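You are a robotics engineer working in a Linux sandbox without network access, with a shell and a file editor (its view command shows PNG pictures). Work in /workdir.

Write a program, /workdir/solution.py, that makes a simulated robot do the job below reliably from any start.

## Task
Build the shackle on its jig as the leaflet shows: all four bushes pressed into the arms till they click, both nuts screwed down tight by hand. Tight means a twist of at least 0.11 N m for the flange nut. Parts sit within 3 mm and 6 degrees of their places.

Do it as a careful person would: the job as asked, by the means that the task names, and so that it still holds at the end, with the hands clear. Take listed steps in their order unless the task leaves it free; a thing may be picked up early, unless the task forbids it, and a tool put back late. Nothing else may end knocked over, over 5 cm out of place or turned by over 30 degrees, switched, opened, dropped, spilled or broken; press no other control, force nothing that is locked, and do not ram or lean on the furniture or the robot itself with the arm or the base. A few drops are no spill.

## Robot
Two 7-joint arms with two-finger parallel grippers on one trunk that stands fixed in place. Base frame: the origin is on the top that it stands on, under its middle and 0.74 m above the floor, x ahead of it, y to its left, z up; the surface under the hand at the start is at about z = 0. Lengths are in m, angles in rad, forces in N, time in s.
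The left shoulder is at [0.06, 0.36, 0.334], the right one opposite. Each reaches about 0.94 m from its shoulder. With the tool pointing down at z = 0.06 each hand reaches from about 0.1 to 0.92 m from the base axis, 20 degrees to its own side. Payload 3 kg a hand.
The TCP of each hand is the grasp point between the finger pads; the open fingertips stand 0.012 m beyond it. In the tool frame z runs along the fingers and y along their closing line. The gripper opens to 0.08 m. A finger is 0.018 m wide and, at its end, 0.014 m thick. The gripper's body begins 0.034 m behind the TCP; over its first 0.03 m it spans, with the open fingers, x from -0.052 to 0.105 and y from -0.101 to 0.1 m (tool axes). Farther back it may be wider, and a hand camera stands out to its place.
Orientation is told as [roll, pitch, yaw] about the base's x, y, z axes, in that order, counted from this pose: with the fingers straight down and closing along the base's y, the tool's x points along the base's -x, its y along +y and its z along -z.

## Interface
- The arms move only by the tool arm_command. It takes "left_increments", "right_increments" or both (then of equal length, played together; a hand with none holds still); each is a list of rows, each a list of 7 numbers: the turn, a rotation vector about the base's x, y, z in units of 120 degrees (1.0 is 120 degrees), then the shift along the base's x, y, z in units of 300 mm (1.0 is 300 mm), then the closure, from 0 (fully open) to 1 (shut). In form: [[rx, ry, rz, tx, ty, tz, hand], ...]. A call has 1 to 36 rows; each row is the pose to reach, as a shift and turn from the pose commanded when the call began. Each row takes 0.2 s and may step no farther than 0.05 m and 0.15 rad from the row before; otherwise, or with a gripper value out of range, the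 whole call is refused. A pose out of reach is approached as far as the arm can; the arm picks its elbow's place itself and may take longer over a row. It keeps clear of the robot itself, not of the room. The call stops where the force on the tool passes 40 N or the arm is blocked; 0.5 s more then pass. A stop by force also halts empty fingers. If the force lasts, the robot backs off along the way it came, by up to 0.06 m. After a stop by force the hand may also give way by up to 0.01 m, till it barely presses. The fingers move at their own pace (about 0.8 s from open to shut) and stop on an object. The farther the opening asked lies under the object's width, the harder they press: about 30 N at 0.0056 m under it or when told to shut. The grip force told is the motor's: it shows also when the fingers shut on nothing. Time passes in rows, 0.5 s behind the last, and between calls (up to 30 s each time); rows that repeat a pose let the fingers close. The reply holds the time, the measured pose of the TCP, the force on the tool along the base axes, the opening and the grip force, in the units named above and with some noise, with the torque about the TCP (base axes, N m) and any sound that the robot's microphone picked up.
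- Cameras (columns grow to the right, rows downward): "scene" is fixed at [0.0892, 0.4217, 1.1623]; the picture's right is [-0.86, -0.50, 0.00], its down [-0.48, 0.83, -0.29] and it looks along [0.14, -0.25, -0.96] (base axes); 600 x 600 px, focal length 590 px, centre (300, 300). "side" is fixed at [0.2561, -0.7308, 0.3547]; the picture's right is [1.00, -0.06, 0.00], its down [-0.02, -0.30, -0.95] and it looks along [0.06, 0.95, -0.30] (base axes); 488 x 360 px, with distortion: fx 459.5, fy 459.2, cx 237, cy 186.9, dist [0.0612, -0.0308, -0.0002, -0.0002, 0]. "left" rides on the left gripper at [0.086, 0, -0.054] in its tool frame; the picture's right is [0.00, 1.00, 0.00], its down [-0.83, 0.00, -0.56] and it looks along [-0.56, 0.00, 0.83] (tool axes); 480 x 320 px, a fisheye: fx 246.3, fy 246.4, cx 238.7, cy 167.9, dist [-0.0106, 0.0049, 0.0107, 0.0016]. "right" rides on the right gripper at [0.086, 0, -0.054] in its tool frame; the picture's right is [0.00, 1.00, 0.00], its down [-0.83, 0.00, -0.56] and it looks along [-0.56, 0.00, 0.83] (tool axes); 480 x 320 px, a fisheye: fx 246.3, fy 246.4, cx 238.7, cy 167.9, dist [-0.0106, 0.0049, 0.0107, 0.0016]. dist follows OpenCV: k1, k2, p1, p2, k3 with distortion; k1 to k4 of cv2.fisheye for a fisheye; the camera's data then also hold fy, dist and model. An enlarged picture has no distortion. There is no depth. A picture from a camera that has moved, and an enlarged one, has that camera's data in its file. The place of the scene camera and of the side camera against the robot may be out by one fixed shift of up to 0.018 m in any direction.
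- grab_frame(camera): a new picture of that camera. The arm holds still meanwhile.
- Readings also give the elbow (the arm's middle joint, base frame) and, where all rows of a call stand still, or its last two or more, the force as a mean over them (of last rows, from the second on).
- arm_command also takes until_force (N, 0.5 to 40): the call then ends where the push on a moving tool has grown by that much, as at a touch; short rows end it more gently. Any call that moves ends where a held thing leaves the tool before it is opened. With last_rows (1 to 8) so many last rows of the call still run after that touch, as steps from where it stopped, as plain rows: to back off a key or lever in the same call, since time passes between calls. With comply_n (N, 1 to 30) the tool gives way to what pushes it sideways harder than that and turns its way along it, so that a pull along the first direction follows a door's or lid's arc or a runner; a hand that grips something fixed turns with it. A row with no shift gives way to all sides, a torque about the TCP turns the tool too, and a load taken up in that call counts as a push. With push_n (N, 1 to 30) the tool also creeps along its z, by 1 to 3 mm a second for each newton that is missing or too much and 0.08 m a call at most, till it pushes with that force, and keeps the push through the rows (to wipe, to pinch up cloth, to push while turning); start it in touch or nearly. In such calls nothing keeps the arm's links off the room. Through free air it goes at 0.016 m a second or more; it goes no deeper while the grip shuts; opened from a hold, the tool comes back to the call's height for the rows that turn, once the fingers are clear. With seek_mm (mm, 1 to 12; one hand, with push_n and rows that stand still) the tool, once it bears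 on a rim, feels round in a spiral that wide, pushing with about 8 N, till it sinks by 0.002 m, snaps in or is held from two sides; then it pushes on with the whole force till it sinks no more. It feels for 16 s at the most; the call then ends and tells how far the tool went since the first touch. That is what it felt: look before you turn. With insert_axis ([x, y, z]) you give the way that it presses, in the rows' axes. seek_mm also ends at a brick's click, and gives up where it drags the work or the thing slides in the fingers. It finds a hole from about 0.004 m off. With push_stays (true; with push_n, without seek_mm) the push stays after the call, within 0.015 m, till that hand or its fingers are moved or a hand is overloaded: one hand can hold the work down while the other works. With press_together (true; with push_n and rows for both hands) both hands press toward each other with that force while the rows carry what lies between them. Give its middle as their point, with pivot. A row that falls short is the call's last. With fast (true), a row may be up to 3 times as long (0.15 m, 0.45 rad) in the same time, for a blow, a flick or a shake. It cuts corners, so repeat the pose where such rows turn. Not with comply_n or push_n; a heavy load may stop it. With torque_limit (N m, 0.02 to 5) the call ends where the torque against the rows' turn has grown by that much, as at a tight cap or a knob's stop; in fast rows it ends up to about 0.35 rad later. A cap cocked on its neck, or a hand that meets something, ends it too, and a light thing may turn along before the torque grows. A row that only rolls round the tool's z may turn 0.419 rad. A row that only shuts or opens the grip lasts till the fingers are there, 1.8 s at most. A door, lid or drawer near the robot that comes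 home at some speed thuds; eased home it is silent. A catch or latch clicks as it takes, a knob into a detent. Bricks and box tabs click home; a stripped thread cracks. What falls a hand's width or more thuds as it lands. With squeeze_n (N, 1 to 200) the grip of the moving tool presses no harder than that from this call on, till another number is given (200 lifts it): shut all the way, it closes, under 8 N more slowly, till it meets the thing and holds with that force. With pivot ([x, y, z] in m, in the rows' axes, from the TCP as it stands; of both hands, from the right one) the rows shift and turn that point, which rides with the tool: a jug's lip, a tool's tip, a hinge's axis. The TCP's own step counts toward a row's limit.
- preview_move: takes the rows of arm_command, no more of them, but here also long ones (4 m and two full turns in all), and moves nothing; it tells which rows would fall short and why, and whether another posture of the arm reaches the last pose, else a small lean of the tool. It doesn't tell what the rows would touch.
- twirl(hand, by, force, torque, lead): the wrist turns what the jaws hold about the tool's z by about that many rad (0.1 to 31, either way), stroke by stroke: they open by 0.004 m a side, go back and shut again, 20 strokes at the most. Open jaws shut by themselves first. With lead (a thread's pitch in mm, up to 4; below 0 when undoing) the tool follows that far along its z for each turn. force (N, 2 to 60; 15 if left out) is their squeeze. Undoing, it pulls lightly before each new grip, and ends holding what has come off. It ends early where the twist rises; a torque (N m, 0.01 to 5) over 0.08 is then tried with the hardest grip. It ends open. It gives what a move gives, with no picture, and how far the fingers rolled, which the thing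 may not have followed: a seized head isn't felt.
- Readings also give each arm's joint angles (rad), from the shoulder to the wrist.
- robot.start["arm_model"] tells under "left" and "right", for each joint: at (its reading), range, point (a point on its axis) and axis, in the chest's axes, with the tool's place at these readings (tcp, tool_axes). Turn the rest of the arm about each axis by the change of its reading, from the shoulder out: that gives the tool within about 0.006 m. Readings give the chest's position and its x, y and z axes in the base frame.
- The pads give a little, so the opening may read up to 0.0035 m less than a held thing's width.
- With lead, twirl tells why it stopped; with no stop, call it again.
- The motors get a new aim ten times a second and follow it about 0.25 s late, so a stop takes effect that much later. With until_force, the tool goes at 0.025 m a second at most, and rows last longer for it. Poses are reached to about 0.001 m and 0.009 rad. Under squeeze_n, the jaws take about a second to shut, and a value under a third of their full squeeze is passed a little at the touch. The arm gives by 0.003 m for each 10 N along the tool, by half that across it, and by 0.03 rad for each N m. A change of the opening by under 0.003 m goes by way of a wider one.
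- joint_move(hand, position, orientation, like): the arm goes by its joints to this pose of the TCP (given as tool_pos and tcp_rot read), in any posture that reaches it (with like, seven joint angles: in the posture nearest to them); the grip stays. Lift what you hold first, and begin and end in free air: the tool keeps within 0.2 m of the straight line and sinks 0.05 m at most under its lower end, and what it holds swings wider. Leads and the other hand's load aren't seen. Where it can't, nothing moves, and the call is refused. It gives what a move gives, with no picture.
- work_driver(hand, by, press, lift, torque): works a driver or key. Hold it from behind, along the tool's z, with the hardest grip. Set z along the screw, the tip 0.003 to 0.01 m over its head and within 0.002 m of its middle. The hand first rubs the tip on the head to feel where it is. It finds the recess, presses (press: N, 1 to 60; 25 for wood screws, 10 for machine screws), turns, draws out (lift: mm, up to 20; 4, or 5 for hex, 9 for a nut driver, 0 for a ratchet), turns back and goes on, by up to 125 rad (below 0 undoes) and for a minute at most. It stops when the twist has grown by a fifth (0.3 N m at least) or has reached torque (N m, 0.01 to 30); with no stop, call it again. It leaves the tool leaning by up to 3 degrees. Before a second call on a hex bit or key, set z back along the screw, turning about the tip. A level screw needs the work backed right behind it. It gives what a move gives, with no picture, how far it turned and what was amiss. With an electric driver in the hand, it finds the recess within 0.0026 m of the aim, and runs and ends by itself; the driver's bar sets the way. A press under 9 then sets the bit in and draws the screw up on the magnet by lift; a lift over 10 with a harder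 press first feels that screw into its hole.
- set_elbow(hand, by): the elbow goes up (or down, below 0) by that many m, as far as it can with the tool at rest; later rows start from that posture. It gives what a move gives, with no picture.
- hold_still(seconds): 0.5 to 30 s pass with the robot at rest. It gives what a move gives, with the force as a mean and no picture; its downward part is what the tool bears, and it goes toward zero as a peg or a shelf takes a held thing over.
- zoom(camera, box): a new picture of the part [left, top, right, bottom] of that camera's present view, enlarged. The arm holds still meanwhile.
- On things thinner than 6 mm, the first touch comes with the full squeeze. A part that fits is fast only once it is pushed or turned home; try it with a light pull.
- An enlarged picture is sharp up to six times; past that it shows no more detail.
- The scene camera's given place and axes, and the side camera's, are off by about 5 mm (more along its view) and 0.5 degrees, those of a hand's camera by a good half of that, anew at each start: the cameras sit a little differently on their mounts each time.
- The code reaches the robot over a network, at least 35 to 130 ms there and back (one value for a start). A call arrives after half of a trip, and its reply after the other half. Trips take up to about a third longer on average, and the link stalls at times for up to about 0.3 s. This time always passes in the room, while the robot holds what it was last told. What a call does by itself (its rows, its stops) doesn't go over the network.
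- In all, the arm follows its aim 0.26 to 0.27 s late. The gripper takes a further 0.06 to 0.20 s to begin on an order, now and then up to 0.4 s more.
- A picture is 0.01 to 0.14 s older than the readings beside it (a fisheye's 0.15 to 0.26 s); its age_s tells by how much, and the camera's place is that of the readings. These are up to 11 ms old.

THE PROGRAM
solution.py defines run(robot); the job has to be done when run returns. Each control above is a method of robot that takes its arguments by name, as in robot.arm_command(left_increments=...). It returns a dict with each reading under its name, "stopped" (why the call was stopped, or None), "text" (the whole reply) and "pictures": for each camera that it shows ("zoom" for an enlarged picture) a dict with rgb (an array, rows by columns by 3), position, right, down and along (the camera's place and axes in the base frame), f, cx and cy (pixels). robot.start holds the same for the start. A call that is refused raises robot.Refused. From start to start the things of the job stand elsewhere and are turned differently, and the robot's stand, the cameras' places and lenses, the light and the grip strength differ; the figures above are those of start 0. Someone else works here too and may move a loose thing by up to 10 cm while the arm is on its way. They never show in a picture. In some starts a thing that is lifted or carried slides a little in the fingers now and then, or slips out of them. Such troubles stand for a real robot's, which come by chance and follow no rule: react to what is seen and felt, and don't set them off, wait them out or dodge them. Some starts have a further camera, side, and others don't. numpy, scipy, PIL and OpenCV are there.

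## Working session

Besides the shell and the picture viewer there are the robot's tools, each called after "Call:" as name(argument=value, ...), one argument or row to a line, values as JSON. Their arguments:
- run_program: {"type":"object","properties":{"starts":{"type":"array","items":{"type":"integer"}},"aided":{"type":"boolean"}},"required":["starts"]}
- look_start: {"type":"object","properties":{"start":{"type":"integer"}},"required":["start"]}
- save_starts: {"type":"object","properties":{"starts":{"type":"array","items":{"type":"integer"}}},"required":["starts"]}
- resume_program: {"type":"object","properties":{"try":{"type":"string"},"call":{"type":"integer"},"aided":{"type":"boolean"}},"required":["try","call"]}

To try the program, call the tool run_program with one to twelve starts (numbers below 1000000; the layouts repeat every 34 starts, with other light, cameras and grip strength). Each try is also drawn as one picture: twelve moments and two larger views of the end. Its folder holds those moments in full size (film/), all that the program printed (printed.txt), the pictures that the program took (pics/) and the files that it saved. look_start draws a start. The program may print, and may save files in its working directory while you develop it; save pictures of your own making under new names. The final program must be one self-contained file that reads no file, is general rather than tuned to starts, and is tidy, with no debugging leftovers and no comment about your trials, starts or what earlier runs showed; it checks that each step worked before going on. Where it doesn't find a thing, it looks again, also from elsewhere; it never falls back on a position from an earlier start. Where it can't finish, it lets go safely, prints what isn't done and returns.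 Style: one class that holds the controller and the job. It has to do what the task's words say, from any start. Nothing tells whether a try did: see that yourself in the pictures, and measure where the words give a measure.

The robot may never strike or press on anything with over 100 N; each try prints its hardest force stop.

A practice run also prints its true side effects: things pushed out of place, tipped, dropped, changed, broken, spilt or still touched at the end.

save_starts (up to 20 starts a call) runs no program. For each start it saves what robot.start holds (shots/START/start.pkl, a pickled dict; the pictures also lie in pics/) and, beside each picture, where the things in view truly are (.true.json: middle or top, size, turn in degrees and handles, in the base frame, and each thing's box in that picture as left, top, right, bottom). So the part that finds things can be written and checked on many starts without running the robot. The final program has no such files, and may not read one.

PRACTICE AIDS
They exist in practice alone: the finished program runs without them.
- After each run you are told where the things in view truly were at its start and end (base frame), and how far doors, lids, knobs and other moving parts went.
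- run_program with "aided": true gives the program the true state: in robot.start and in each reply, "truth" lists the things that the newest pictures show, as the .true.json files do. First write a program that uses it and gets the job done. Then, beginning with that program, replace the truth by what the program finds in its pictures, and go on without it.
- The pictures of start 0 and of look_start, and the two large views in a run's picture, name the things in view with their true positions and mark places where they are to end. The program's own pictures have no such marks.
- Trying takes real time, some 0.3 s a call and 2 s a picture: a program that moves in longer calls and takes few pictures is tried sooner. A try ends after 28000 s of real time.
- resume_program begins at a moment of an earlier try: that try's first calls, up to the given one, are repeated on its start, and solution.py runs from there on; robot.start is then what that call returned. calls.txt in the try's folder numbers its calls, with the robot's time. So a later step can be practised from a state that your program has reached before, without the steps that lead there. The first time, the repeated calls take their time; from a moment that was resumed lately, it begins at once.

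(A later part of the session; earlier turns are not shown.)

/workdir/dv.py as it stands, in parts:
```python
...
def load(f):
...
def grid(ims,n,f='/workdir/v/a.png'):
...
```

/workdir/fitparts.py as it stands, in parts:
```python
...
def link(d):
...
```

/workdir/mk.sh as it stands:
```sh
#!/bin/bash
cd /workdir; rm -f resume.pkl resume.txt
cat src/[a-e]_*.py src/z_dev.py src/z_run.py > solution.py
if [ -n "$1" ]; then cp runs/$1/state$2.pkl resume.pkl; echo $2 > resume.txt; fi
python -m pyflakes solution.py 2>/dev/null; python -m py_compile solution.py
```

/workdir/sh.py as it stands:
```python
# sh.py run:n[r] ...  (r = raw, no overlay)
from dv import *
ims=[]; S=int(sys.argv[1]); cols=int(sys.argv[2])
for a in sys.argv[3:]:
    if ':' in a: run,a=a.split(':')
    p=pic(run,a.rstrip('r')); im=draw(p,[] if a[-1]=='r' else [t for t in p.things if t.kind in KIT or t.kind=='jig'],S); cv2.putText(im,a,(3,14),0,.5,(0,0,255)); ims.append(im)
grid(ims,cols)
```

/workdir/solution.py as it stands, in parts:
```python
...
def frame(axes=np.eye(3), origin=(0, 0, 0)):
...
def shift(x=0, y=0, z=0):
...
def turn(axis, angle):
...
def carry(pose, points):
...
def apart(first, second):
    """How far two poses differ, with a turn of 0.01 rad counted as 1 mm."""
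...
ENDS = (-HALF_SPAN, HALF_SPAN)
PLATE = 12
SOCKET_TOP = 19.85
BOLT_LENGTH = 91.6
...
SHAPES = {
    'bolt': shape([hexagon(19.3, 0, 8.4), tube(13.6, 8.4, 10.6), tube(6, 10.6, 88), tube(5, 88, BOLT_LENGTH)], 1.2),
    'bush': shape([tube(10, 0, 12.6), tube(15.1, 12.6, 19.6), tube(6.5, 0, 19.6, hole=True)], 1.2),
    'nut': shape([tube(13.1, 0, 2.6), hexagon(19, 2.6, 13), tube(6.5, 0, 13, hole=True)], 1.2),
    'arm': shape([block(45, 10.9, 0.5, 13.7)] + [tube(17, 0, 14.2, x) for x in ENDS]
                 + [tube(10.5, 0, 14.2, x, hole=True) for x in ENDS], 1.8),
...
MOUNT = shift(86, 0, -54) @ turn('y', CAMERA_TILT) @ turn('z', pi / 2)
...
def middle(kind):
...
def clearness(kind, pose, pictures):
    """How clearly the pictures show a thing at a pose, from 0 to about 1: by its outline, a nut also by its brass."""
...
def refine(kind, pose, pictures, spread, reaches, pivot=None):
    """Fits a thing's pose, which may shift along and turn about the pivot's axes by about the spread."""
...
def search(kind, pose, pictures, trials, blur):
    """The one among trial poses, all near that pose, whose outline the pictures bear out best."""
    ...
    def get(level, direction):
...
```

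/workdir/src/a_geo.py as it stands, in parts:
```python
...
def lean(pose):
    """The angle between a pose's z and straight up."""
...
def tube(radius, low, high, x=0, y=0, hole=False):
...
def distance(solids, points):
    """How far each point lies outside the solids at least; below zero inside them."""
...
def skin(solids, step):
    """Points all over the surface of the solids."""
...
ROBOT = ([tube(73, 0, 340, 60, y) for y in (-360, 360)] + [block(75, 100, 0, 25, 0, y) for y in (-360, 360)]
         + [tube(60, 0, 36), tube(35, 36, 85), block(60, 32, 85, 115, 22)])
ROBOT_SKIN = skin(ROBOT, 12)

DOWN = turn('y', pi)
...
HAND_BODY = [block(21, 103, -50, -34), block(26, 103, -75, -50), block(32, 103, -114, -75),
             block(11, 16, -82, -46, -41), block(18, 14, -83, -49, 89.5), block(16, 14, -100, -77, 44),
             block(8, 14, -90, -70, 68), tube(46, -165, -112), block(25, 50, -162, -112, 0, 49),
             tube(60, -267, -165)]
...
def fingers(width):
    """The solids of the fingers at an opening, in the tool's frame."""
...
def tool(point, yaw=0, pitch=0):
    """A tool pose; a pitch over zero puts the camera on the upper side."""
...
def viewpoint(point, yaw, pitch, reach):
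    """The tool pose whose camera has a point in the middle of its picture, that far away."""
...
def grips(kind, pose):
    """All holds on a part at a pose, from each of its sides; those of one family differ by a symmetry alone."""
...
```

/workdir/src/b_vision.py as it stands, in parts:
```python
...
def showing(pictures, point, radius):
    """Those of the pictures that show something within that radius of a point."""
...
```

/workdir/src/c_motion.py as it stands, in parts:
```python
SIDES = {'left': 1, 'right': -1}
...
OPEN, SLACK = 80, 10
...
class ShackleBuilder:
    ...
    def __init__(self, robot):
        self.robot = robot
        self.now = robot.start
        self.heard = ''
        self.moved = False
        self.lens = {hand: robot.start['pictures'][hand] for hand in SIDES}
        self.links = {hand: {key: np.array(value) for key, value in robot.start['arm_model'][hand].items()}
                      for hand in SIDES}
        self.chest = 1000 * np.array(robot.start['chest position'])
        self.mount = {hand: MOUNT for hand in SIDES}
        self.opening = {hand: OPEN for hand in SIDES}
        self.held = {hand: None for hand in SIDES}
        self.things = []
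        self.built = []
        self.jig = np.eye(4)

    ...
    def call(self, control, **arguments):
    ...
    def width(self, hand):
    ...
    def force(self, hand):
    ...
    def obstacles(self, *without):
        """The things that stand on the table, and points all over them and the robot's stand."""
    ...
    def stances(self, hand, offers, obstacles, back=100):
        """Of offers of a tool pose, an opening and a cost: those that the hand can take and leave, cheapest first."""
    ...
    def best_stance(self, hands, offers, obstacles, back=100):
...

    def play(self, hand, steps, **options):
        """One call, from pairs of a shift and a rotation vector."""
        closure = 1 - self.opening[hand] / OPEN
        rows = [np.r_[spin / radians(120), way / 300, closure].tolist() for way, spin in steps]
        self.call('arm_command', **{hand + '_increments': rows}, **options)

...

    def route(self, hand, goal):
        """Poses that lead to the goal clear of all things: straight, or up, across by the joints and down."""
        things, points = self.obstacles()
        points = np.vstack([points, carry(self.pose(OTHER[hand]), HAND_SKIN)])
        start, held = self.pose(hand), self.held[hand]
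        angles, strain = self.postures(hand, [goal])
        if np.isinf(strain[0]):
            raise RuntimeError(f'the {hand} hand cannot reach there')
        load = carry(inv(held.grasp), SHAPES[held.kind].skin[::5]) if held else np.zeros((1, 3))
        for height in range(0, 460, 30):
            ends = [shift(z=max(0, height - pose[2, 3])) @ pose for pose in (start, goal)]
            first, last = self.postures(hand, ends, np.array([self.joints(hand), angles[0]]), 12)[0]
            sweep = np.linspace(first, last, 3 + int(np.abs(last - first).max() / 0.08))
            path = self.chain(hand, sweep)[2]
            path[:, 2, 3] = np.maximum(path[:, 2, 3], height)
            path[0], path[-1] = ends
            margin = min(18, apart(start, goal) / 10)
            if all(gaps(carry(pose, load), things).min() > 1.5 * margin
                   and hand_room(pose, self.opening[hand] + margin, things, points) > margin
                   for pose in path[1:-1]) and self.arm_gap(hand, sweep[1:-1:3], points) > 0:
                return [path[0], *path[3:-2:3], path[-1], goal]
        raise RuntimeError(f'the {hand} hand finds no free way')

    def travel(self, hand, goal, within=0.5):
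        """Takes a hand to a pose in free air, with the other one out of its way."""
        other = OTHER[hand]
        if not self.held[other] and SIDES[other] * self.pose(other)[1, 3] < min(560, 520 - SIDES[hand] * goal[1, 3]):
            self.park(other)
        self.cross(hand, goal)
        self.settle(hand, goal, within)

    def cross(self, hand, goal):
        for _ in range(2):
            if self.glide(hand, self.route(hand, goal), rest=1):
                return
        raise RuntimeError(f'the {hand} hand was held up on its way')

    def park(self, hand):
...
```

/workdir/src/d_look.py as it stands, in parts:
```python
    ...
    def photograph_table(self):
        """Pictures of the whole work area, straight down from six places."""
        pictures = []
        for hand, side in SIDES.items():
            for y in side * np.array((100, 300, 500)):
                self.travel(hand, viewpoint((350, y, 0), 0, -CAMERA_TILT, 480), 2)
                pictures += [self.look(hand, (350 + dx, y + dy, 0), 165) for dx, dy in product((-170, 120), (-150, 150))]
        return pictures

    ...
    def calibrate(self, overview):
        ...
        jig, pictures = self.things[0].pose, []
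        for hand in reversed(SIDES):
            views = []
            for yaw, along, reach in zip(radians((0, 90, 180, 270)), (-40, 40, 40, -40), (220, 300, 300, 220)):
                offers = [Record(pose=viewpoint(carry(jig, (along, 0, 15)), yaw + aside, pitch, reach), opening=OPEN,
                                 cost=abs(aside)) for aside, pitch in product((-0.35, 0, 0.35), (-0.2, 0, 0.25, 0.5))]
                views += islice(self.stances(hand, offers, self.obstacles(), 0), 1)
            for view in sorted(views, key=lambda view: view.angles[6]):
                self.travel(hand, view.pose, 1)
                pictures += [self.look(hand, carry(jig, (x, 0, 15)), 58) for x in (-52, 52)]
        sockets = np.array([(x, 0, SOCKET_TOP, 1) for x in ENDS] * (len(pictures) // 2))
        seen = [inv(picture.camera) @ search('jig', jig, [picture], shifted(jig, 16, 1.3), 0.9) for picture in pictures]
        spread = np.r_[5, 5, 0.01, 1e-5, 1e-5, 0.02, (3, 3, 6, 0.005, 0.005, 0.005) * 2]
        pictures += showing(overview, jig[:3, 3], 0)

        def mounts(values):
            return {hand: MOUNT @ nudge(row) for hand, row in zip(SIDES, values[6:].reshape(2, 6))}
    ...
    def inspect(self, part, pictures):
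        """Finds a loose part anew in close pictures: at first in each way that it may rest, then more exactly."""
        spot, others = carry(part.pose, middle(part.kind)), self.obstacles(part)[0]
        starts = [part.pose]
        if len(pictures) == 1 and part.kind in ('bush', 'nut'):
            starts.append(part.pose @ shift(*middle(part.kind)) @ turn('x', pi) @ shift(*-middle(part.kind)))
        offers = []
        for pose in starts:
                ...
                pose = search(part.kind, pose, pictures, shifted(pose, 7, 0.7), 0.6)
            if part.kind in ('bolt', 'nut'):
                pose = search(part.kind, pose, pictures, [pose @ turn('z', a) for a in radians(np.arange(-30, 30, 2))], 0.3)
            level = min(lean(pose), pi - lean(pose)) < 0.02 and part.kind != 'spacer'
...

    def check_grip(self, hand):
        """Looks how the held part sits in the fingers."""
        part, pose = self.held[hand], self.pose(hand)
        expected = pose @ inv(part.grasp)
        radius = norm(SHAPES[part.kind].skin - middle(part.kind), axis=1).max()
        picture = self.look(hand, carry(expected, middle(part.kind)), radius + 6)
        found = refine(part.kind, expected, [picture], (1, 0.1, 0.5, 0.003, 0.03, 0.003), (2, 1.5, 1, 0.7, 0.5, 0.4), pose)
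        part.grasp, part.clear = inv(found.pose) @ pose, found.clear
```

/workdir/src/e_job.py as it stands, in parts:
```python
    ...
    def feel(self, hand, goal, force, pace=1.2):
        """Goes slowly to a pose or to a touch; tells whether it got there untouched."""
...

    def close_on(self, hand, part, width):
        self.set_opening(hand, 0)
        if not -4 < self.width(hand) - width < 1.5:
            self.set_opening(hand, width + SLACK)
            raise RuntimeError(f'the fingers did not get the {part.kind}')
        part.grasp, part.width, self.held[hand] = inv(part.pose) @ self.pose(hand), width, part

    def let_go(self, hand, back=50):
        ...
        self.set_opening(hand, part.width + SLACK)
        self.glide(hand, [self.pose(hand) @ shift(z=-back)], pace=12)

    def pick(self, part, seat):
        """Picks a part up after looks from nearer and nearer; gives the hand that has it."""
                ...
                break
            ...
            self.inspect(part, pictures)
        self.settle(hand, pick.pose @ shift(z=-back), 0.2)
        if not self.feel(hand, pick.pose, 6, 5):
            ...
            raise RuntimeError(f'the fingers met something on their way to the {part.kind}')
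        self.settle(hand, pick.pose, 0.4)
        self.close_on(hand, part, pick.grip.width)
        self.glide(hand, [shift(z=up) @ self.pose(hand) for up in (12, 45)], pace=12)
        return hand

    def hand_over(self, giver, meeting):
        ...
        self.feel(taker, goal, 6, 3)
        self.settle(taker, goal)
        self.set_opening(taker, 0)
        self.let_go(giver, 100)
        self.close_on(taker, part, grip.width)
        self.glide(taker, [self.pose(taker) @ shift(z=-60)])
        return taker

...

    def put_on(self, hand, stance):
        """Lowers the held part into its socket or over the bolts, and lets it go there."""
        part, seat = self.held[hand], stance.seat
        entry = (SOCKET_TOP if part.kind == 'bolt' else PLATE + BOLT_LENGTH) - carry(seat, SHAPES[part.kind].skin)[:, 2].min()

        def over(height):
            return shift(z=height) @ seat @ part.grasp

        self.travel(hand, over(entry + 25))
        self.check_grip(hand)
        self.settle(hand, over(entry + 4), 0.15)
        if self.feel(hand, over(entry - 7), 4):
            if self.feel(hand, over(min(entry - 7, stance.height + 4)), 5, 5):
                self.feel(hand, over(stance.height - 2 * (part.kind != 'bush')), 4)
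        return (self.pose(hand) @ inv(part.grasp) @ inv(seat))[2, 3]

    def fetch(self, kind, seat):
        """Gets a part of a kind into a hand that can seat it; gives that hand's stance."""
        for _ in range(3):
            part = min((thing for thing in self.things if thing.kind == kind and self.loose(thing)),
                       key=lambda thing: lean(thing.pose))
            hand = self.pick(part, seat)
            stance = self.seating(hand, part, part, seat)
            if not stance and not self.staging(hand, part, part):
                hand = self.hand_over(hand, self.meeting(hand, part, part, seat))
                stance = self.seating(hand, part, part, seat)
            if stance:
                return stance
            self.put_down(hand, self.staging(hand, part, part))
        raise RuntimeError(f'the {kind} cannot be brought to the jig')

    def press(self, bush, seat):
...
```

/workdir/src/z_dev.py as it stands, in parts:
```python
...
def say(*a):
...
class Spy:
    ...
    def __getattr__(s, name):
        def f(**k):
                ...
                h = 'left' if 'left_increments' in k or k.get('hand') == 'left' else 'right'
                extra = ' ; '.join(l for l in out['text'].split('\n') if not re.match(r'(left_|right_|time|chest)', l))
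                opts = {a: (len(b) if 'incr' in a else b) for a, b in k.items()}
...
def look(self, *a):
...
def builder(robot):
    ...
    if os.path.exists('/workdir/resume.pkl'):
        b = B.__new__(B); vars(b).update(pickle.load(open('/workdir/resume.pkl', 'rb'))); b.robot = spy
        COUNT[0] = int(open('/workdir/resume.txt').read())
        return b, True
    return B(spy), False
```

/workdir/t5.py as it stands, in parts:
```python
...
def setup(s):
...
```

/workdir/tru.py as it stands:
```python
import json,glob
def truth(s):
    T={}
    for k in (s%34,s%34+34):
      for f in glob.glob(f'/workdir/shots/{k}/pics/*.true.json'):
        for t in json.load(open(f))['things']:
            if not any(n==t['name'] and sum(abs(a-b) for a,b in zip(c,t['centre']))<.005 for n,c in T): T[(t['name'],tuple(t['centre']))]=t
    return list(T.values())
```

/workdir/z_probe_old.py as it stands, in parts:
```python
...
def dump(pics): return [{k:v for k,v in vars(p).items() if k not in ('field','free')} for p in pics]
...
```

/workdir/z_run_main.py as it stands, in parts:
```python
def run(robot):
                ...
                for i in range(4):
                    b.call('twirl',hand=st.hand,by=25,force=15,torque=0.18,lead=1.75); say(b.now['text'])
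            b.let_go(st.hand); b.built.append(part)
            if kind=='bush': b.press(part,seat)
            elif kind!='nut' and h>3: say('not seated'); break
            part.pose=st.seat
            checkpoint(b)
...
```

View /workdir/v/a.png

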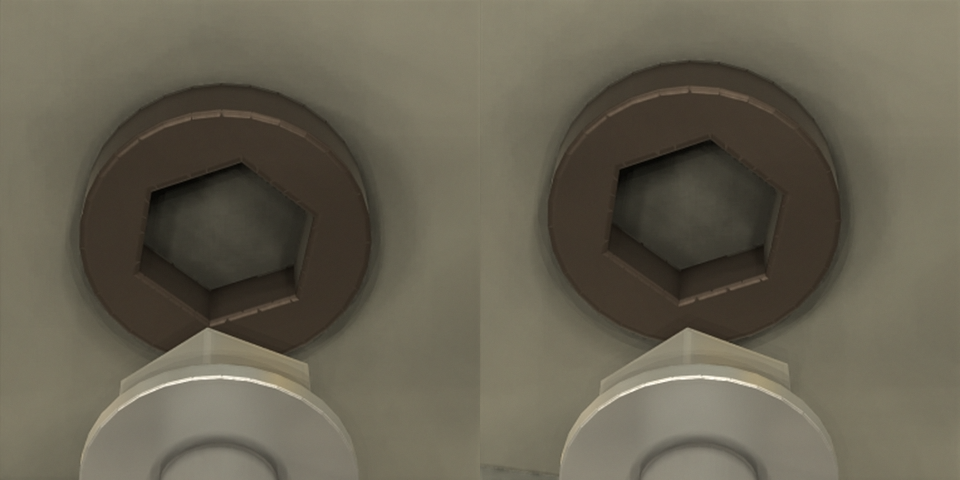

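```bash
cd /workdir
cp z_run_main.py src/z_run.py; python - <<'E'
s=open('src/c_motion.py').read()
a=s.index("    def play(self"); b=s.index("    def route(self")
s=s[:a]+'''    def play(self, hand, poses, **options):
        """One call through the poses; tells whether nothing stopped the hand.

        The arm lands a little beside its aim, anew with each move, so the aim is reckoned from the
        commands and drawn to the readings only slowly.
        """
        start, aim, closure = self.aim[hand], poses[-1], 1 - self.opening[hand] / OPEN
        rows = [np.r_[spin / radians(120), way / 300, closure].tolist()
                for way, spin in (difference(start, pose) for pose in poses)]
        self.call('arm_command', **{hand + '_increments': rows}, **options)
        here, (way, spin) = self.pose(hand), difference(start, aim)
        through = not self.now['stopped'] and not any('out of reach' in key for key in self.now)
        if not through:
            aim = shift(*way * (way @ (here - aim)[:3, 3]) / (way @ way + 1e-9)) @ aim
        miss, twist = difference(aim, here)
        free = norm(self.force(hand)) < 4
        if norm(miss) > (2 if free else 6) or norm(twist) > 0.025:
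            self.reckon_anew(hand)
            return through
        gains = [0, 0]
        if free and through and norm(way) > 3:
            self.landings[hand] = min(5, self.landings[hand] + 1)
            gains = [1 / self.landings[hand], 0.3 * (norm(spin) > 0.03)]
        self.aim[hand] = frame(Rotation.from_rotvec(gains[1] * twist).as_matrix() @ aim[:3, :3], aim[:3, 3] + gains[0] * miss)
        return through

    def reckon_anew(self, hand):
        self.aim[hand], self.landings[hand] = self.pose(hand), 1

    def glide(self, hand, path, pace=46, rest=0, **options):
        """Goes through poses in straight lines; tells whether nothing stopped the hand."""
        poses = [self.aim[hand]]
        for goal in path:
            start = poses[-1]
            way, spin = difference(start, goal)
            count = int(np.ceil(max(norm(way) / pace, norm(spin) / 0.125)))
            for part in np.arange(1, count + 1) / count:
                poses.append(frame(Rotation.from_rotvec(part * spin).as_matrix() @ start[:3, :3],
                                   start[:3, 3] + part * way))
        poses = (poses[1:] or poses) + [poses[-1]] * rest
        while poses:
            count = 1
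            while count < min(36, len(poses)) and norm(difference(self.aim[hand], poses[count])[1]) < 2.9:
                count += 1
            if not self.play(hand, poses[:count], **options):
                return False
            poses = poses[count:]
            if poses and norm(difference(self.aim[hand], poses[0])[0]) > 49:
                poses.insert(0, shift(*0.5 * (self.aim[hand] - poses[0])[:3, 3]) @ poses[0])
        return True

    def settle(self, hand, goal):
        """Sees that the hand has come to a pose."""
        for _ in range(4):
            if apart(self.aim[hand], goal) < 0.7:
                return
            self.glide(hand, [goal], pace=15, rest=1)
        if apart(self.pose(hand), goal) > 4:
            raise RuntimeError(f'the {hand} hand does not get to its place')

    def set_opening(self, hand, opening):
        self.opening[hand] = opening
        self.play(hand, [self.aim[hand]] * 2)

'''+s[b:]
s=s.replace("        self.mount = {hand: MOUNT for hand in SIDES}\n","        self.mount = {hand: MOUNT for hand in SIDES}\n        self.aim = {hand: self.pose(hand) for hand in SIDES}\n        self.landings = {hand: 1 for hand in SIDES}\n")
s=s.replace("def travel(self, hand, goal, within=0.5):","def travel(self, hand, goal):").replace("self.settle(hand, goal, within)","self.settle(hand, goal)")
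s=s.replace("start, held = self.pose(hand), self.held[hand]","start, held = self.aim[hand], self.held[hand]")
s=s.replace("self.route(hand, goal), rest=1)","self.route(hand, goal), rest=2)")
open('src/c_motion.py','w').write(s)
s=open('src/d_look.py').read()
s=s.replace("480), 2)","480))").replace("view.pose, 1)","view.pose)")
s=s.replace("            if part.kind in ('bolt', 'nut'):\n","            if part.kind == 'nut':\n")
a=s.index("    def check_grip(self")
s=s[:a]+'''    def check_grip(self, hand):
        """Looks how the held part sits in the fingers: at a bolt's head, at the nearer eye of a link."""
        part, pose = self.held[hand], self.pose(hand)
        seen, camera = pose @ inv(part.grasp), (pose @ self.mount[hand])[:3, 3]
        spots = {'bolt': [(0, 0, 8)], 'bush': [middle('bush')], 'nut': [middle('nut')]}.get(
            part.kind, [middle(part.kind) + (x, 0, 0) for x in ENDS])
        pictures = [self.look(hand, min(carry(seen, spots), key=lambda spot: norm(spot - camera)), 23)]
        if part.kind == 'bolt':
            seen = search('bolt', seen, pictures, [shift(*x * pose[:3, 0]) @ seen for x in np.arange(-3, 3.1, 0.25)], 0.3)
            spun = [search('bolt', seen @ turn('z', centre), pictures,
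                           [seen @ turn('z', centre + angle) for angle in radians(range(-7, 8))], 0.15)
                    for centre in radians((-22, -7, 8, 23))]
            seen = max(spun, key=lambda each: clearness('bolt', each, pictures))
        found = refine(part.kind, seen, pictures, (1, 0.15, 0.5, 0.004, 0.02, 0.004), (2, 1.5, 1, 0.7, 0.5, 0.4), pose)
        part.grasp, part.clear = inv(found.pose) @ pose, found.clear
'''
open('src/d_look.py','w').write(s)
s=open('src/e_job.py').read()
s=s.replace('''    def close_on(self, hand, part, width):
        self.set_opening(hand, 0)
        if not -4 < self.width(hand) - width < 1.5:
            self.set_opening(hand, width + SLACK)
            raise RuntimeError(f'the fingers did not get the {part.kind}')
        part.grasp, part.width, self.held[hand] = inv(part.pose) @ self.pose(hand), width, part
''','''    def close_on(self, hand, part, grip):
        """Shuts the fingers on a part, which they centre between them."""
        along, _, deep = (inv(part.pose @ grip.grasp) @ self.pose(hand))[:3, 3]
        self.set_opening(hand, 0)
        if not -4 < self.width(hand) - grip.width < 1.5:
            self.set_opening(hand, grip.width + SLACK)
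            raise RuntimeError(f'the fingers did not get the {part.kind}')
        part.grasp, part.width, self.held[hand] = grip.grasp @ shift(along, 0, deep), grip.width, part
''')
s=s.replace("self.glide(hand, [self.pose(hand) @ shift(z=-back)], pace=12)","self.glide(hand, [self.aim[hand] @ shift(z=-back)], pace=12)")
s=s.replace("pick.pose @ shift(z=-back), 0.2)","pick.pose @ shift(z=-back))").replace("        self.settle(hand, pick.pose, 0.4)\n","")
s=s.replace("pick.grip.width)\n        self.glide(hand, [shift(z=up) @ self.pose(hand)","pick.grip)\n        self.glide(hand, [shift(z=up) @ self.aim[hand]")
s=s.replace("self.close_on(taker, part, grip.width)","self.close_on(taker, part, grip)").replace("[self.pose(taker) @ shift(z=-60)]","[self.aim[taker] @ shift(z=-60)]").replace("        self.settle(taker, goal)\n","")
a=s.index("    def put_on(self"); b=s.index("    def fetch(self")
s=s[:a]+'''    def put_on(self, hand, stance):
        """Lowers the held part into its socket or over the bolts; gives its height over the seat."""
        part, seat = self.held[hand], stance.seat
        entry = (SOCKET_TOP if part.kind == 'bolt' else PLATE + BOLT_LENGTH) - carry(seat, SHAPES[part.kind].skin)[:, 2].min()

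        def over(height, x=0, y=0):
            goal, foot = shift(x, y, height) @ seat @ part.grasp, inv(part.grasp)[:3, 3]
            askew = (goal - self.pose(hand))[:3, :3] @ foot
            return shift(*askew * (part.kind == 'bolt' and norm(askew) < 1.5)) @ goal

        def height():
            return (self.pose(hand) @ inv(part.grasp))[2, 3] - seat[2, 3]

        self.travel(hand, over(entry + 28))
        self.check_grip(hand)
        self.glide(hand, [over(entry + 12)], pace=15)
        self.glide(hand, [over(entry + 3)], pace=5)
        for x, y in PECKS:
            self.glide(hand, [over(entry + 2, x, y)], pace=3)
            self.feel(hand, over(entry - 7, x, y), 7, 1)
            say('peck', x, y, round(height() - entry, 1), (self.pose(hand) @ inv(part.grasp) - seat)[:2, 3], self.force(hand))
            if height() < entry - 2.5:
                break
        else:
            raise RuntimeError(f'the {part.kind} does not go on')
        if not self.now['stopped'] and self.feel(hand, over(min(entry - 7, stance.height + 4)), 7, 5):
            self.feel(hand, over(stance.height - 2 * (part.kind != 'bush')), 4)
        say('down', (self.pose(hand) @ inv(part.grasp) - seat)[:3, 3], self.force(hand))
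        return height()

'''+s[b:]
open('src/e_job.py','w').write(s)
s=open('src/c_motion.py').read()
s=s.replace("COST = ","PECKS = [(0, 0)] * 2 + [(radius * np.cos(a), radius * np.sin(a)) for radius in (0.9, 1.8) for a in np.arange(5) * 0.8 * pi + radius]\nCOST = ")
open('src/c_motion.py','w').write(s)
s=open('src/z_dev.py').read()
s=s.replace("b.robot = spy\n","b.robot = spy\n        if not hasattr(b,'aim'): b.aim={h:b.pose(h) for h in SIDES}; b.landings={h:1 for h in SIDES}\n")
s=s.replace("r'(left_|right_|time|chest)'","r'(left_|right_|time|chest|\\w+ joints allow)'")
open('src/z_dev.py','w').write(s)
s=open('src/z_run.py').read()
s=s.replace("            b.let_go(st.hand); b.built.append(part)\n","            elif kind!='bush' and h>3: say('not seated'); break\n            if kind=='nut': b.reckon_anew(st.hand)\n            b.let_go(st.hand); b.built.append(part)\n").replace("            elif kind!='nut' and h>3: say('not seated'); break\n","").replace("say(b.now['text'])","say(b.now['text'][-400:])")
open('src/z_run.py','w').write(s)
E
./mk.sh 012_start8 90
```

```text
(no output)
```

Call:
resume_program(
  try="012_start8",
  call=90,
)

```text
start 8: the program ran to its end; ended at 169 s after 31 calls; force stops 0; side effects: none; picture: runs/015_start8/film.png
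truly, at the start (base frame, m): shackle arm middle [0.352, 0.507, 0.027], turned -80.0 degrees; shackle arm middle [0.442, -0.03, 0.027], turned -87.0 degrees; shackle bolt middle [0.192, 0.238, 0.046], turned -108.0 degrees; shackle bolt middle [0.156, 0.123, 0.046], turned -14.0 degrees; twin spacer middle [0.397, 0.172, 0.011], turned 87.0 degrees; flanged bush middle [0.202, 0.582, 0.022], turned -59.0 degrees; flanged bush middle [0.187, 0.504, 0.022], turned -89.0 degrees; flanged bush middle [0.171, -0.057, 0.01], turned -107.0 degrees; flanged bush middle [0.308, -0.146, 0.022], turned 60.0 degrees; flange nut middle [0.38, 0.317, 0.007], turned 49.0 degrees; flange nut middle [0.221, 0.036, 0.007], turned -19.0 degrees; leaflet middle [0.625, 0.235, 0.133], turned -87.0 degrees; bolt kit board middle [0.281, 0.494, 0.01], turned -80.0 degrees; spacer kit board middle [0.37, -0.033, 0.01], turned -87.0 degrees
truly, at the end (base frame, m): shackle arm middle [0.352, 0.507, 0.027], turned -80.0 degrees; shackle arm middle [0.442, -0.03, 0.027], turned -87.0 degrees; shackle bolt middle [0.192, 0.238, 0.046], turned -108.0 degrees; shackle bolt middle [0.3, 0.145, 0.058], turned 26.0 degrees; twin spacer middle [0.397, 0.172, 0.011], turned 87.0 degrees; flanged bush middle [0.202, 0.582, 0.022], turned -59.0 degrees; flanged bush middle [0.187, 0.504, 0.022], turned -89.0 degrees; flanged bush middle [0.171, -0.057, 0.01], turned -107.0 degrees; flanged bush middle [0.308, -0.146, 0.022], turned 60.0 degrees; flange nut middle [0.38, 0.317, 0.007], turned 49.0 degrees; flange nut middle [0.221, 0.036, 0.007], turned -19.0 degrees; bolt kit board middle [0.281, 0.494, 0.01], turned -80.0 degrees; spacer kit board middle [0.37, -0.033, 0.01], turned -87.0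 degrees; leaflet middle [0.625, 0.235, 0.133], turned -87.0 degrees
169.3 11
```

```bash
cd /workdir && cat runs/015_start8/log.txt | cut -c1-170; cat runs/015_start8/texts.txt | cut -c1-150 | tail -16
```

```text
#90 t117 c1.4 plan_pick right w12 tilt0 rel0 cost1.01
#95 t132 c0.1 inspect bolt [156.27 122.54  -0.  ] lean0.0 yaw9.8 d[ 0.46 -0.71 -0.  ] clear0.48
#95 t132 c0.9 plan_pick right w12 tilt0 rel0 cost0.17
#98 t136 c0.0 inspect bolt [156.55 122.55   0.01] lean0.1 yaw9.8 d[ 0.29 -0.01  0.01] clear0.53
#98 t136 c0.6 plan_pick right w12 tilt0 rel0 cost0.16
#101 t141 c0.0 close_on bolt 11.4
checkpoint 102
#105 t146 c0.2 check_grip [-0.37 -0.78 -0.11] [ 0.3  0.  20. ] clear0.47
peck 0 0 -6.6 [-0.03  0.05] [ 0.6 -0.3 -0.4]
down [-0.01  0.16  0.71] [ 0.8 -0.1  0.6]
#111 t153 c0.3 put_on 0.7115775301304001 F[ 0.8 -0.1  0.6]
checkpoint 113
#113 t156 c1.2 plan_pick right w12 tilt0 rel0 cost1.01
#116 t162 c0.0 inspect bolt [192.04 237.32  -0.01] lean0.0 yaw23.5 d[ 0.1  -1.12 -0.01] clear0.47
#116 t162 c0.8 plan_pick right w12 tilt0 rel0 cost0.16
#119 t166 c0.0 inspect bolt [192.59 237.32  -0.  ] lean0.1 yaw23.6 d[ 0.54 -0.03  0.01] clear0.50
#119 t166 c0.8 plan_pick right w12 tilt0 rel0 cost0.17
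Traceback (most recent call last):
  File "solution.py", line 1293, in run
    st=b.fetch(kind,seat); part=b.held[st.hand]; checkpoint(b)
  File "solution.py", line 1189, in fetch
    hand = self.pick(part, seat)
  File "solution.py", line 1121, in pick
    raise RuntimeError(f'the fingers met something on their way to the {part.kind}')
RuntimeError: the fingers met something on their way to the bolt

103 arm_command {'right_increments': 7} 144.5 right [301.7 144.5 111.9] [0.1, -0.4, -0.8] 0.0114 
104 hold_still {'seconds': 0.5} 145.6 right [301.7 144.6 111.9] [0.0, 0.1, -1.2] 0.0114 
106 arm_command {'right_increments': 3} 147.0 right [302.2 146.1  97.1] [0.2, -1.0, -0.6] 0.0114 
107 arm_command {'right_increments': 2} 147.9 right [300.3 146.2  87.8] [0.6, 0.2, -1.7] 0.0114 
108 arm_command {'right_increments': 1} 148.7 right [301.  145.1  86.3] [0.0, 0.0, -0.9] 0.0114 
109 arm_command {'right_increments': 10, 'until_force': 7} 151.3 right [300.8 145.4  77.7] [0.6, -0.3, -0.4] 0.0114 
110 arm_command {'right_increments': 1, 'until_force': 7} 152.1 right [300.8 145.4  77.7] [0.8, 0.6, -1.1] 0.0114 
111 arm_command {'right_increments': 3, 'until_force': 4} 153.3 right [300.9 145.6  77.2] [0.8, -0.1, 0.6] 0.0114 stopped in row 3 (right hand): the f
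112 arm_command {'right_increments': 2} 154.5 right [300.9 145.3  77. ] [-0.1, -0.1, 0.6] 0.0224 
113 arm_command {'right_increments': 5} 156.1 right [299.7 144.5 126.8] [-0.3, 0.1, -0.1] 0.0224 
114 arm_command {'right_increments': 14} 161.3 right [191.3 238.3 164.7] [0.1, -0.4, -0.6] 0.0224 
115 hold_still {'seconds': 0.5} 162.3 right [191.3 238.3 164.7] [0.1, 0.4, -0.4] 0.0224 
117 arm_command {'right_increments': 5} 165.1 right [192.4 237.  104.9] [0.2, 0.0, 0.1] 0.0224 
118 hold_still {'seconds': 0.5} 166.1 right [192.4 237.  104.8] [0.3, -0.4, 0.2] 0.0224 
120 arm_command {'right_increments': 8, 'until_force': 6} 168.5 right [192. 238.  89.] [0.5, -0.8, -0.3] 0.0224 right hand out of reach, approached as
121 arm_command {'right_increments': 1} 169.3 right [191.8 237.9 104.7] [-0.5, -0.4, 0.2] 0.0224 
```

```bash
cd /workdir && grep "^120" runs/015_start8/texts.txt
```

```text
120 arm_command {'right_increments': 8, 'until_force': 6} 168.5 right [192. 238.  89.] [0.5, -0.8, -0.3] 0.0224 right hand out of reach, approached as far as the arm can: row 4 (row 4: the arm would meet the robot's body; short by 0.004 m and 0.0 rad)
```

```bash
cd /workdir && cat > src/z_run.py <<'E'
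def run(robot):
    b, resumed = builder(robot); b.now=robot.start
    for h in SIDES: b.reckon_anew(h)
    b.park('left'); h='right'; b.travel(h,tool((380,0,250))); R=[]
    def test(name,T0,T1):
        S=b.aim[h]; P=[shift(z=150)@T0,T0]+[shift(*(T1-T0)[:3,3]*k/33)@T0 for k in range(1,34)]
        rows=[np.r_[sp/radians(120),w/300,0.7].tolist() for w,sp in (difference(S,p) for p in P)]
        try: o=robot.preview_move(right_increments=rows)
        except robot.Refused as e: say(name,'refused',e); return
        m=re.search(r'row (\d+): ([^;]*)',o['text'])
        if not R: say(o['text'])
        R.append((name,P,o['text']))
        if m:
            k=int(m[1]); T=P[max(0,k-2)]; L=carry(inv(T),ROBOT_SKIN); d=np.array([distance([s],L).min() for s in HAND_BODY+fingers(24)])
            say(name,k,m[2][:40],T[:3,3].round(),'gap %.0f'%d.min(),d.argmin(),ROBOT_SKIN[distance([(HAND_BODY+fingers(24))[d.argmin()]],L).argmin()].round())
        else: say(name,'free')
    for z in (20,70):
      for yaw in (0,45,90,135,180,-45):
        test(f'L z{z} yaw{yaw}',tool((250,190,z),radians(yaw)),tool((120,310,z),radians(yaw)))
    for yaw in (0,90,180): test(f'Lfront yaw{yaw}',tool((330,360,20),radians(yaw)),tool((140,360,20),radians(yaw)))
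    for yaw in (0,90,180): test(f'Lside yaw{yaw}',tool((100,110,20),radians(yaw)),tool((100,300,20),radians(yaw)))
    for yaw,p in ((0,0),(90,0),(180,0),(0,20),(0,40),(180,-20),(180,-30),(0,-20),(180,20),(180,40)):
        test(f'P yaw{yaw} p{p}',tool((230,0,20),radians(yaw),radians(p)),tool((65,0,20),radians(yaw),radians(p)))
    for yaw,p in ((45,40),(45,-40),(225,40),(0,40),(180,40)):
        test(f'Own yaw{yaw} p{p}',tool((290,-130,20),radians(yaw),radians(p)),tool((120,-300,20),radians(yaw),radians(p)))
    pickle.dump(R,open('R.pkl','wb'))
E
./mk.sh 012_start8 90
```

```text
(no output)
```

Call:
resume_program(
  try="012_start8",
  call=90,
)

```text
start 8: the program ran to its end; ended at 130 s after 36 calls; force stops 0; side effects: none; picture: runs/016_start8/film.png
truly, at the start (base frame, m): shackle arm middle [0.352, 0.507, 0.027], turned -80.0 degrees; shackle arm middle [0.442, -0.03, 0.027], turned -87.0 degrees; shackle bolt middle [0.192, 0.238, 0.046], turned -108.0 degrees; shackle bolt middle [0.156, 0.123, 0.046], turned -14.0 degrees; twin spacer middle [0.397, 0.172, 0.011], turned 87.0 degrees; flanged bush middle [0.202, 0.582, 0.022], turned -59.0 degrees; flanged bush middle [0.187, 0.504, 0.022], turned -89.0 degrees; flanged bush middle [0.171, -0.057, 0.01], turned -107.0 degrees; flanged bush middle [0.308, -0.146, 0.022], turned 60.0 degrees; flange nut middle [0.38, 0.317, 0.007], turned 49.0 degrees; flange nut middle [0.221, 0.036, 0.007], turned -19.0 degrees; leaflet middle [0.625, 0.235, 0.133], turned -87.0 degrees; bolt kit board middle [0.281, 0.494, 0.01], turned -80.0 degrees; spacer kit board middle [0.37, -0.033, 0.01], turned -87.0 degrees
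truly, at the end (base frame, m): shackle arm middle [0.352, 0.507, 0.027], turned -80.0 degrees; shackle arm middle [0.442, -0.03, 0.027], turned -87.0 degrees; shackle bolt middle [0.192, 0.238, 0.046], turned -108.0 degrees; shackle bolt middle [0.156, 0.123, 0.046], turned -14.0 degrees; twin spacer middle [0.397, 0.172, 0.011], turned 87.0 degrees; flanged bush middle [0.202, 0.582, 0.022], turned -59.0 degrees; flanged bush middle [0.187, 0.504, 0.022], turned -89.0 degrees; flanged bush middle [0.171, -0.057, 0.01], turned -107.0 degrees; flanged bush middle [0.308, -0.146, 0.022], turned 60.0 degrees; flange nut middle [0.38, 0.317, 0.007], turned 49.0 degrees; flange nut middle [0.221, 0.036, 0.007], turned -19.0 degrees; spacer kit board middle [0.37, -0.033, 0.01], turned -87.0 degrees; leaflet middle [0.625, 0.235, 0.133], turned -87.0 degrees; bolt kit board middle [0.281, 0.494, 0.01], turned -80.0 degrees
```

```bash
cd /workdir && cat runs/016_start8/log.txt | cut -c1-400
```

```text
right hand would fall short: row 18, 19, 20, 21, 22, 23, 24, 25, 26, 27, 28, 29, 30, 31, 32, 33, 34, 35 (row 18: the arm would meet the robot's body; short by 0.005 m and 0.0 rad; no clear posture reaches the last pose from here)
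L z20 yaw0 18 the arm would meet the robot's body [191. 245.  20.] gap 26 2 [133. 360. 117.]
L z20 yaw45 11 the arm would meet the robot's body [218. 219.  20.] gap 36 0 [109. 306.  23.]
L z20 yaw90 18 the arm would meet the robot's body [191. 245.  20.] gap 13 2 [ 78. 289.  94.]
L z20 yaw135 21 the arm would meet the robot's body [179. 255.  20.] gap 26 9 [118. 315. 164.]
L z20 yaw180 18 the arm would meet the robot's body [191. 245.  20.] gap 26 2 [133. 360.  70.]
L z20 yaw-45 10 the arm would meet the robot's body [222. 215.  20.] gap 37 4 [109. 306. 117.]
L z70 yaw0 18 the arm would meet the robot's body [191. 245.  70.] gap 26 2 [133. 360. 129.]
L z70 yaw45 12 the arm would meet the robot's body [215. 223.  70.] gap 30 0 [109. 306.  82.]
L z70 yaw90 18 the arm would meet the robot's body [191. 245.  70.] gap 13 2 [ 78. 289. 141.]
L z70 yaw135 20 the arm would meet the other arm [183. 252.  70.] gap 31 9 [118. 315. 211.]
L z70 yaw180 20 the arm would meet the robot's body [183. 252.  70.] gap 18 2 [133. 360. 129.]
L z70 yaw-45 10 the arm would meet the robot's body [222. 215.  70.] gap 37 4 [109. 306. 117.]
Lfront yaw0 13 the arm would meet the robot's body [272. 360.  20.] gap 32 4 [133. 360. 117.]
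Lfront yaw90 14 the arm would meet the robot's body [267. 360.  20.] gap 31 0 [133. 360.  23.]
Lfront yaw180 23 the arm would meet the other arm [215. 360.  20.] gap 22 9 [133. 360. 164.]
Lside yaw0 11 the arm would meet the robot's body [100. 156.  20.] gap 21 0 [76. 32. 85.]
Lside yaw90 20 the arm would meet the other arm [100. 208.  20.] gap 24 9 [ 78. 289. 164.]
Lside yaw180 11 the arm would meet the robot's body [100. 156.  20.] gap 21 0 [76. 32. 85.]
P yaw0 p0 21 the arm would meet the robot's body [140.   0.  20.] gap -10 4 [42.  0. 85.]
P yaw90 p0 22 the arm would meet the robot's body [135.   0.  20.] gap -19 2 [ 82. -13. 115.]
P yaw180 p0 32 the arm would meet the robot's body [85.  0. 20.] gap -19 2 [ 82. -26. 115.]
P yaw0 p20 30 the arm would meet the robot's body [95.  0. 20.] gap -11 4 [ 42.   0. 115.]
P yaw0 p40 free
P yaw180 p-20 free
P yaw180 p-30 free
P yaw0 p-20 13 the arm would meet the robot's body [180.   0.  20.] gap -0 4 [60.  0. 36.]
P yaw180 p20 25 the arm would meet the robot's body [120.   0.  20.] gap -19 2 [ 76.  32. 105.]
P yaw180 p40 10 the arm would meet the robot's body [195.   0.  20.] gap -20 7 [ 82.   0. 115.]
Own yaw45 p40 28 the arm would meet the robot's body [ 161. -259.   20.] gap 16 4 [ 109. -306.  129.]
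Own yaw45 p-40 2 the arm would meet the robot's body [ 290. -130.  170.] gap 25 9 [ 109. -306.  340.]
Own yaw225 p40 2 joint 5 at its end (1 is at the shoulder [ 290. -130.  170.] gap 25 9 [ 109. -306.  340.]
Own yaw0 p40 28 the arm would meet the robot's body [ 161. -259.   20.] gap 20 4 [  89. -293.  129.]
Own yaw180 p40 17 the arm would meet the robot's body [ 218. -202.   20.] gap -2 8 [ 100. -299.  129.]
```

```bash
cd /workdir
python - <<'E'
from tru import truth
import numpy as np
for s in range(34):
    for t in truth(s):
        if t['name'].split()[-1] in('bolt','nut','bush','arm','spacer'):
            c=np.array(t['centre'])*1000; d=min(np.hypot(c[0]-60,abs(c[1])-360),np.hypot(c[0],c[1])+40)
            if d<165: print(s,t['name'].split()[-1],c.round().astype(int).tolist(),t['tilt'],round(d),end=' | ')
E
cat > p3.py <<'E'
from t6 import *
ims=[]
for s in (34,27):
  L,J=setup(s)
  for p in showing(L,(60,360,100),0)[:2]+showing(L,(30,0,80),0)[::2][:2]:
    im=cv2.resize(p.rgb[:,:,::-1],None,fx=.8,fy=.8).copy(); T=inv(p.camera)
    ims.append(im)
grid(ims,4)
E
python p3.py
```

```text
0 nut [92, 8, 14] 51 132 | 1 bush [138, 452, 10] 0 121 | 1 nut [156, 254, 7] 180 143 | 4 bush [169, -238, 10] 0 164 | 5 bush [218, 318, 10] 0 163 | 5 bush [160, 247, 10] 0 151 | 6 bush [207, 311, 10] 0 155 | 10 bush [217, 342, 22] 0 158 | 12 bush [180, -460, 10] 0 156 | 14 bush [172, -435, 10] 0 135 | 15 nut [168, 243, 7] 0 159 | 16 bush [169, -430, 10] 0 130 | 17 bolt [177, 434, 46] 0 138 | 18 bush [163, -479, 10] 0 157 | 19 bush [189, 339, 14] 90 131 | 19 bush [189, -285, 10] 180 149 | 20 bush [186, -390, 10] 0 130 | 20 nut [51, -217, 7] 0 143 | 22 nut [100, 1, 7] 0 140 | 24 bush [181, -273, 10] 0 149 | 25 nut [187, -261, 7] 180 161 | 26 bush [169, 288, 10] 0 131 | 26 bush [166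, -295, 10] 0 124 | 27 bush [174, -373, 10] 0 115 | 30 bush [180, -297, 10] 180 136 | 30 nut [96, 21, 7] 0 138 | 32 bush [201, 304, 10] 0 152 | 32 bush [184, -402, 10] 0 131 | 33 bush [206, -396, 22] 0 150 | 
```

View /workdir/start0/pics/000_side.png

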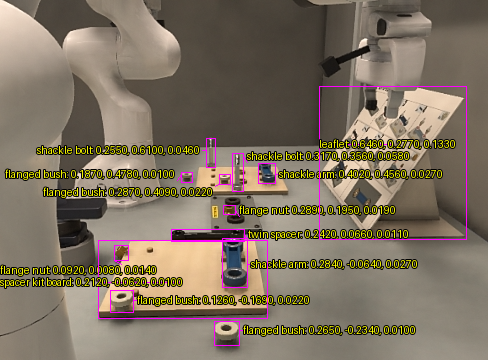

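```bash
cd /workdir && python - <<'E'
s=open('src/a_geo.py').read()
s=s.replace("ROBOT_SKIN = skin(ROBOT, 12)","KEEP_OUT = [tube(radius, low, high, 60, y) for y in (-360, 360) for radius, low, high in ((100, 45, 105), (88, 105, 340))]\nROBOT_SKIN = skin(ROBOT + KEEP_OUT, 12)")
open('src/a_geo.py','w').write(s)
from tru import truth
import numpy as np, pickle
P=[]
for s in range(34):
    for t in truth(s):
        k=t['name'].split()[-1]
        if k in('bolt','nut','bush'):
            c=np.array(t['centre'])*1000; d=min(np.hypot(c[0]-60,abs(c[1])-360),np.hypot(c[0],c[1])+40)
            if d<152 and t['tilt'] in (0,180): P.append((s,k,c,t['tilt'],t['yaw'],d))
pickle.dump(P,open('near.pkl','wb')); print(len(P))
E
cat > src/z_run.py <<'E'
def run(robot):
    b, resumed = builder(robot); b.now=robot.start
    for h in SIDES: b.reckon_anew(h)
    b.things=b.things[:1]; out={}
    for h in SIDES:
      b.travel(h,tool((400,100*SIDES[h],300))); b.opening[h]=40
      for s,k,c,tilt,yaw,d in pickle.load(open('/workdir/near.pkl','rb')):
        p=Record(kind=k,pose=shift(*c)@turn('z',radians(yaw+30))@turn('y',radians(tilt))@shift(*-middle(k)))
        offers=[Record(grip=g,pose=p.pose@g.grasp,opening=g.width+SLACK,cost=g.cost) for g in grips(k,p.pose)]
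        txt=[]; seen=[]
        for o in b.stances(h,[o for o in offers if o.pose[2,2]<-.45],b.obstacles()):
            if any(apart(o.pose,q)<12 for q in seen): continue
            seen.append(o.pose)
            try: path=b.route(h,o.pose@shift(z=-100))+[o.pose@shift(z=-z) for z in (60,30,0)]
            except RuntimeError: txt.append('noroute'); continue
            rows=[np.r_[sp/radians(120),w/300,1-o.opening/80].tolist() for w,sp in (difference(b.aim[h],q) for q in path)]
            t=robot.preview_move(**{h+'_increments':rows})['text']; m=re.search(r'row (\d+): ([^;]*); short by ([\d.]+)',t)
            txt.append(f"t{np.degrees(lean(o.pose@DOWN)):.0f}c{o.cost:.1f}"+(f"[{int(m[1])-len(path)} {m[2][-10:]} {float(m[3])*1000:.0f}]" if m else ' ok'))
            if len(txt)>3 or not m: break
        out.setdefault((s,k,round(d),round(c[1])),[]).append(h[0]+': '+' '.join(txt))
    for k,v in out.items(): say(*k,*v)
E
./mk.sh 012_start8 90
```

```text
19
```

Call:
resume_program(
  try="012_start8",
  call=90,
)

```text
start 8: the program ran to its end; ended at 174 s after 34 calls; force stops 0; side effects: none; picture: runs/017_start8/film.png
truly, at the start (base frame, m): shackle arm middle [0.352, 0.507, 0.027], turned -80.0 degrees; shackle arm middle [0.442, -0.03, 0.027], turned -87.0 degrees; shackle bolt middle [0.192, 0.238, 0.046], turned -108.0 degrees; shackle bolt middle [0.156, 0.123, 0.046], turned -14.0 degrees; twin spacer middle [0.397, 0.172, 0.011], turned 87.0 degrees; flanged bush middle [0.202, 0.582, 0.022], turned -59.0 degrees; flanged bush middle [0.187, 0.504, 0.022], turned -89.0 degrees; flanged bush middle [0.171, -0.057, 0.01], turned -107.0 degrees; flanged bush middle [0.308, -0.146, 0.022], turned 60.0 degrees;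 flange nut middle [0.38, 0.317, 0.007], turned 49.0 degrees; flange nut middle [0.221, 0.036, 0.007], turned -19.0 degrees; leaflet middle [0.625, 0.235, 0.133], turned -87.0 degrees; bolt kit board middle [0.281, 0.494, 0.01], turned -80.0 degrees; spacer kit board middle [0.37, -0.033, 0.01], turned -87.0 degrees
truly, at the end (base frame, m): shackle arm middle [0.352, 0.507, 0.027], turned -80.0 degrees; shackle arm middle [0.442, -0.03, 0.027], turned -87.0 degrees; shackle bolt middle [0.192, 0.238, 0.046], turned -108.0 degrees; shackle bolt middle [0.156, 0.123, 0.046], turned -14.0 degrees; twin spacer middle [0.397, 0.172, 0.011], turned 87.0 degrees; flanged bush middle [0.202, 0.582, 0.022], turned -59.0 degrees; flanged bush middle [0.187, 0.504, 0.022], turned -89.0 degrees; flanged bush middle [0.171, -0.057, 0.01], turned -107.0 degrees; flanged bush middle [0.308, -0.146, 0.022], turned 60.0 degrees; flange nut middle [0.38, 0.317, 0.007], turned 49.0 degrees; flange nut middle [0.221, 0.036, 0.007], turned -19.0 degrees; spacer kit board middle [0.37, -0.033, 0.01], turned -87.0 degrees; bolt kit board middle [0.281, 0.494, 0.01], turned -80.0 degrees
```

```bash
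cd /workdir && cat runs/017_start8/log.txt | cut -c1-400
```

```text
1 bush 121 452 l: t50c2.1 ok r: 
1 nut 143 254 l: t50c2.8 ok r: t20c1.9 ok
5 bush 151 247 l: t50c1.2 ok r: t20c0.6 ok
14 bush 135 -435 l:  r: t50c1.4 ok
16 bush 130 -430 l:  r: t50c1.5 ok
17 bolt 138 434 l: t60c1.1 ok r: 
19 bush 149 -285 l: t20c0.8 ok r: t50c1.8 ok
20 bush 130 -390 l: t30c1.3 ok r: t50c1.5 ok
20 nut 143 -217 l: t20c1.7 ok r: t40c3.7 ok
22 nut 140 1 l:  r: 
24 bush 149 -273 l: t20c0.5 ok r: t50c1.2 ok
26 bush 131 288 l: t50c1.6 ok r: t30c1.7 ok
26 bush 124 -295 l: t50c1.5 ok r: t50c1.6 ok
27 bush 115 -373 l: t50c2.9[0 bot's body 6] r: t50c3.0 ok
30 bush 136 -297 l: t20c1.6 ok r: t50c1.9 ok
30 nut 138 21 l:  r: 
32 bush 152 304 l: t50c1.8 ok r: t20c0.5 ok
32 bush 131 -402 l: t50c1.4 ok r: t50c1.5 ok
33 bush 150 -396 l: t20c0.5 ok r: t50c1.0 ok
```

```bash
cd /workdir && cat > src/z_run.py <<'E'
def run(robot):
    b, resumed = builder(robot); b.now=robot.start
    for h in SIDES: b.reckon_anew(h)
    h='right'
    for yaws,pitches in (((-60,-50,-70),(-.6,-.4,-.2)),((0,-15),(-.5,-.3,0,.2)),((-30,0,30),(.6,.5))):
        o=b.best_stance([h],[Record(pose=viewpoint((45,0,90),radians(y),p,r),opening=80,cost=p*2) for y in yaws for p in pitches for r in (260,320,380)],b.obstacles(),0)
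        b.travel(h,o.pose); b.look(h,(45,0,90),110); say(COUNT[0])
E
./mk.sh 012_start8 90
```

```text
(no output)
```

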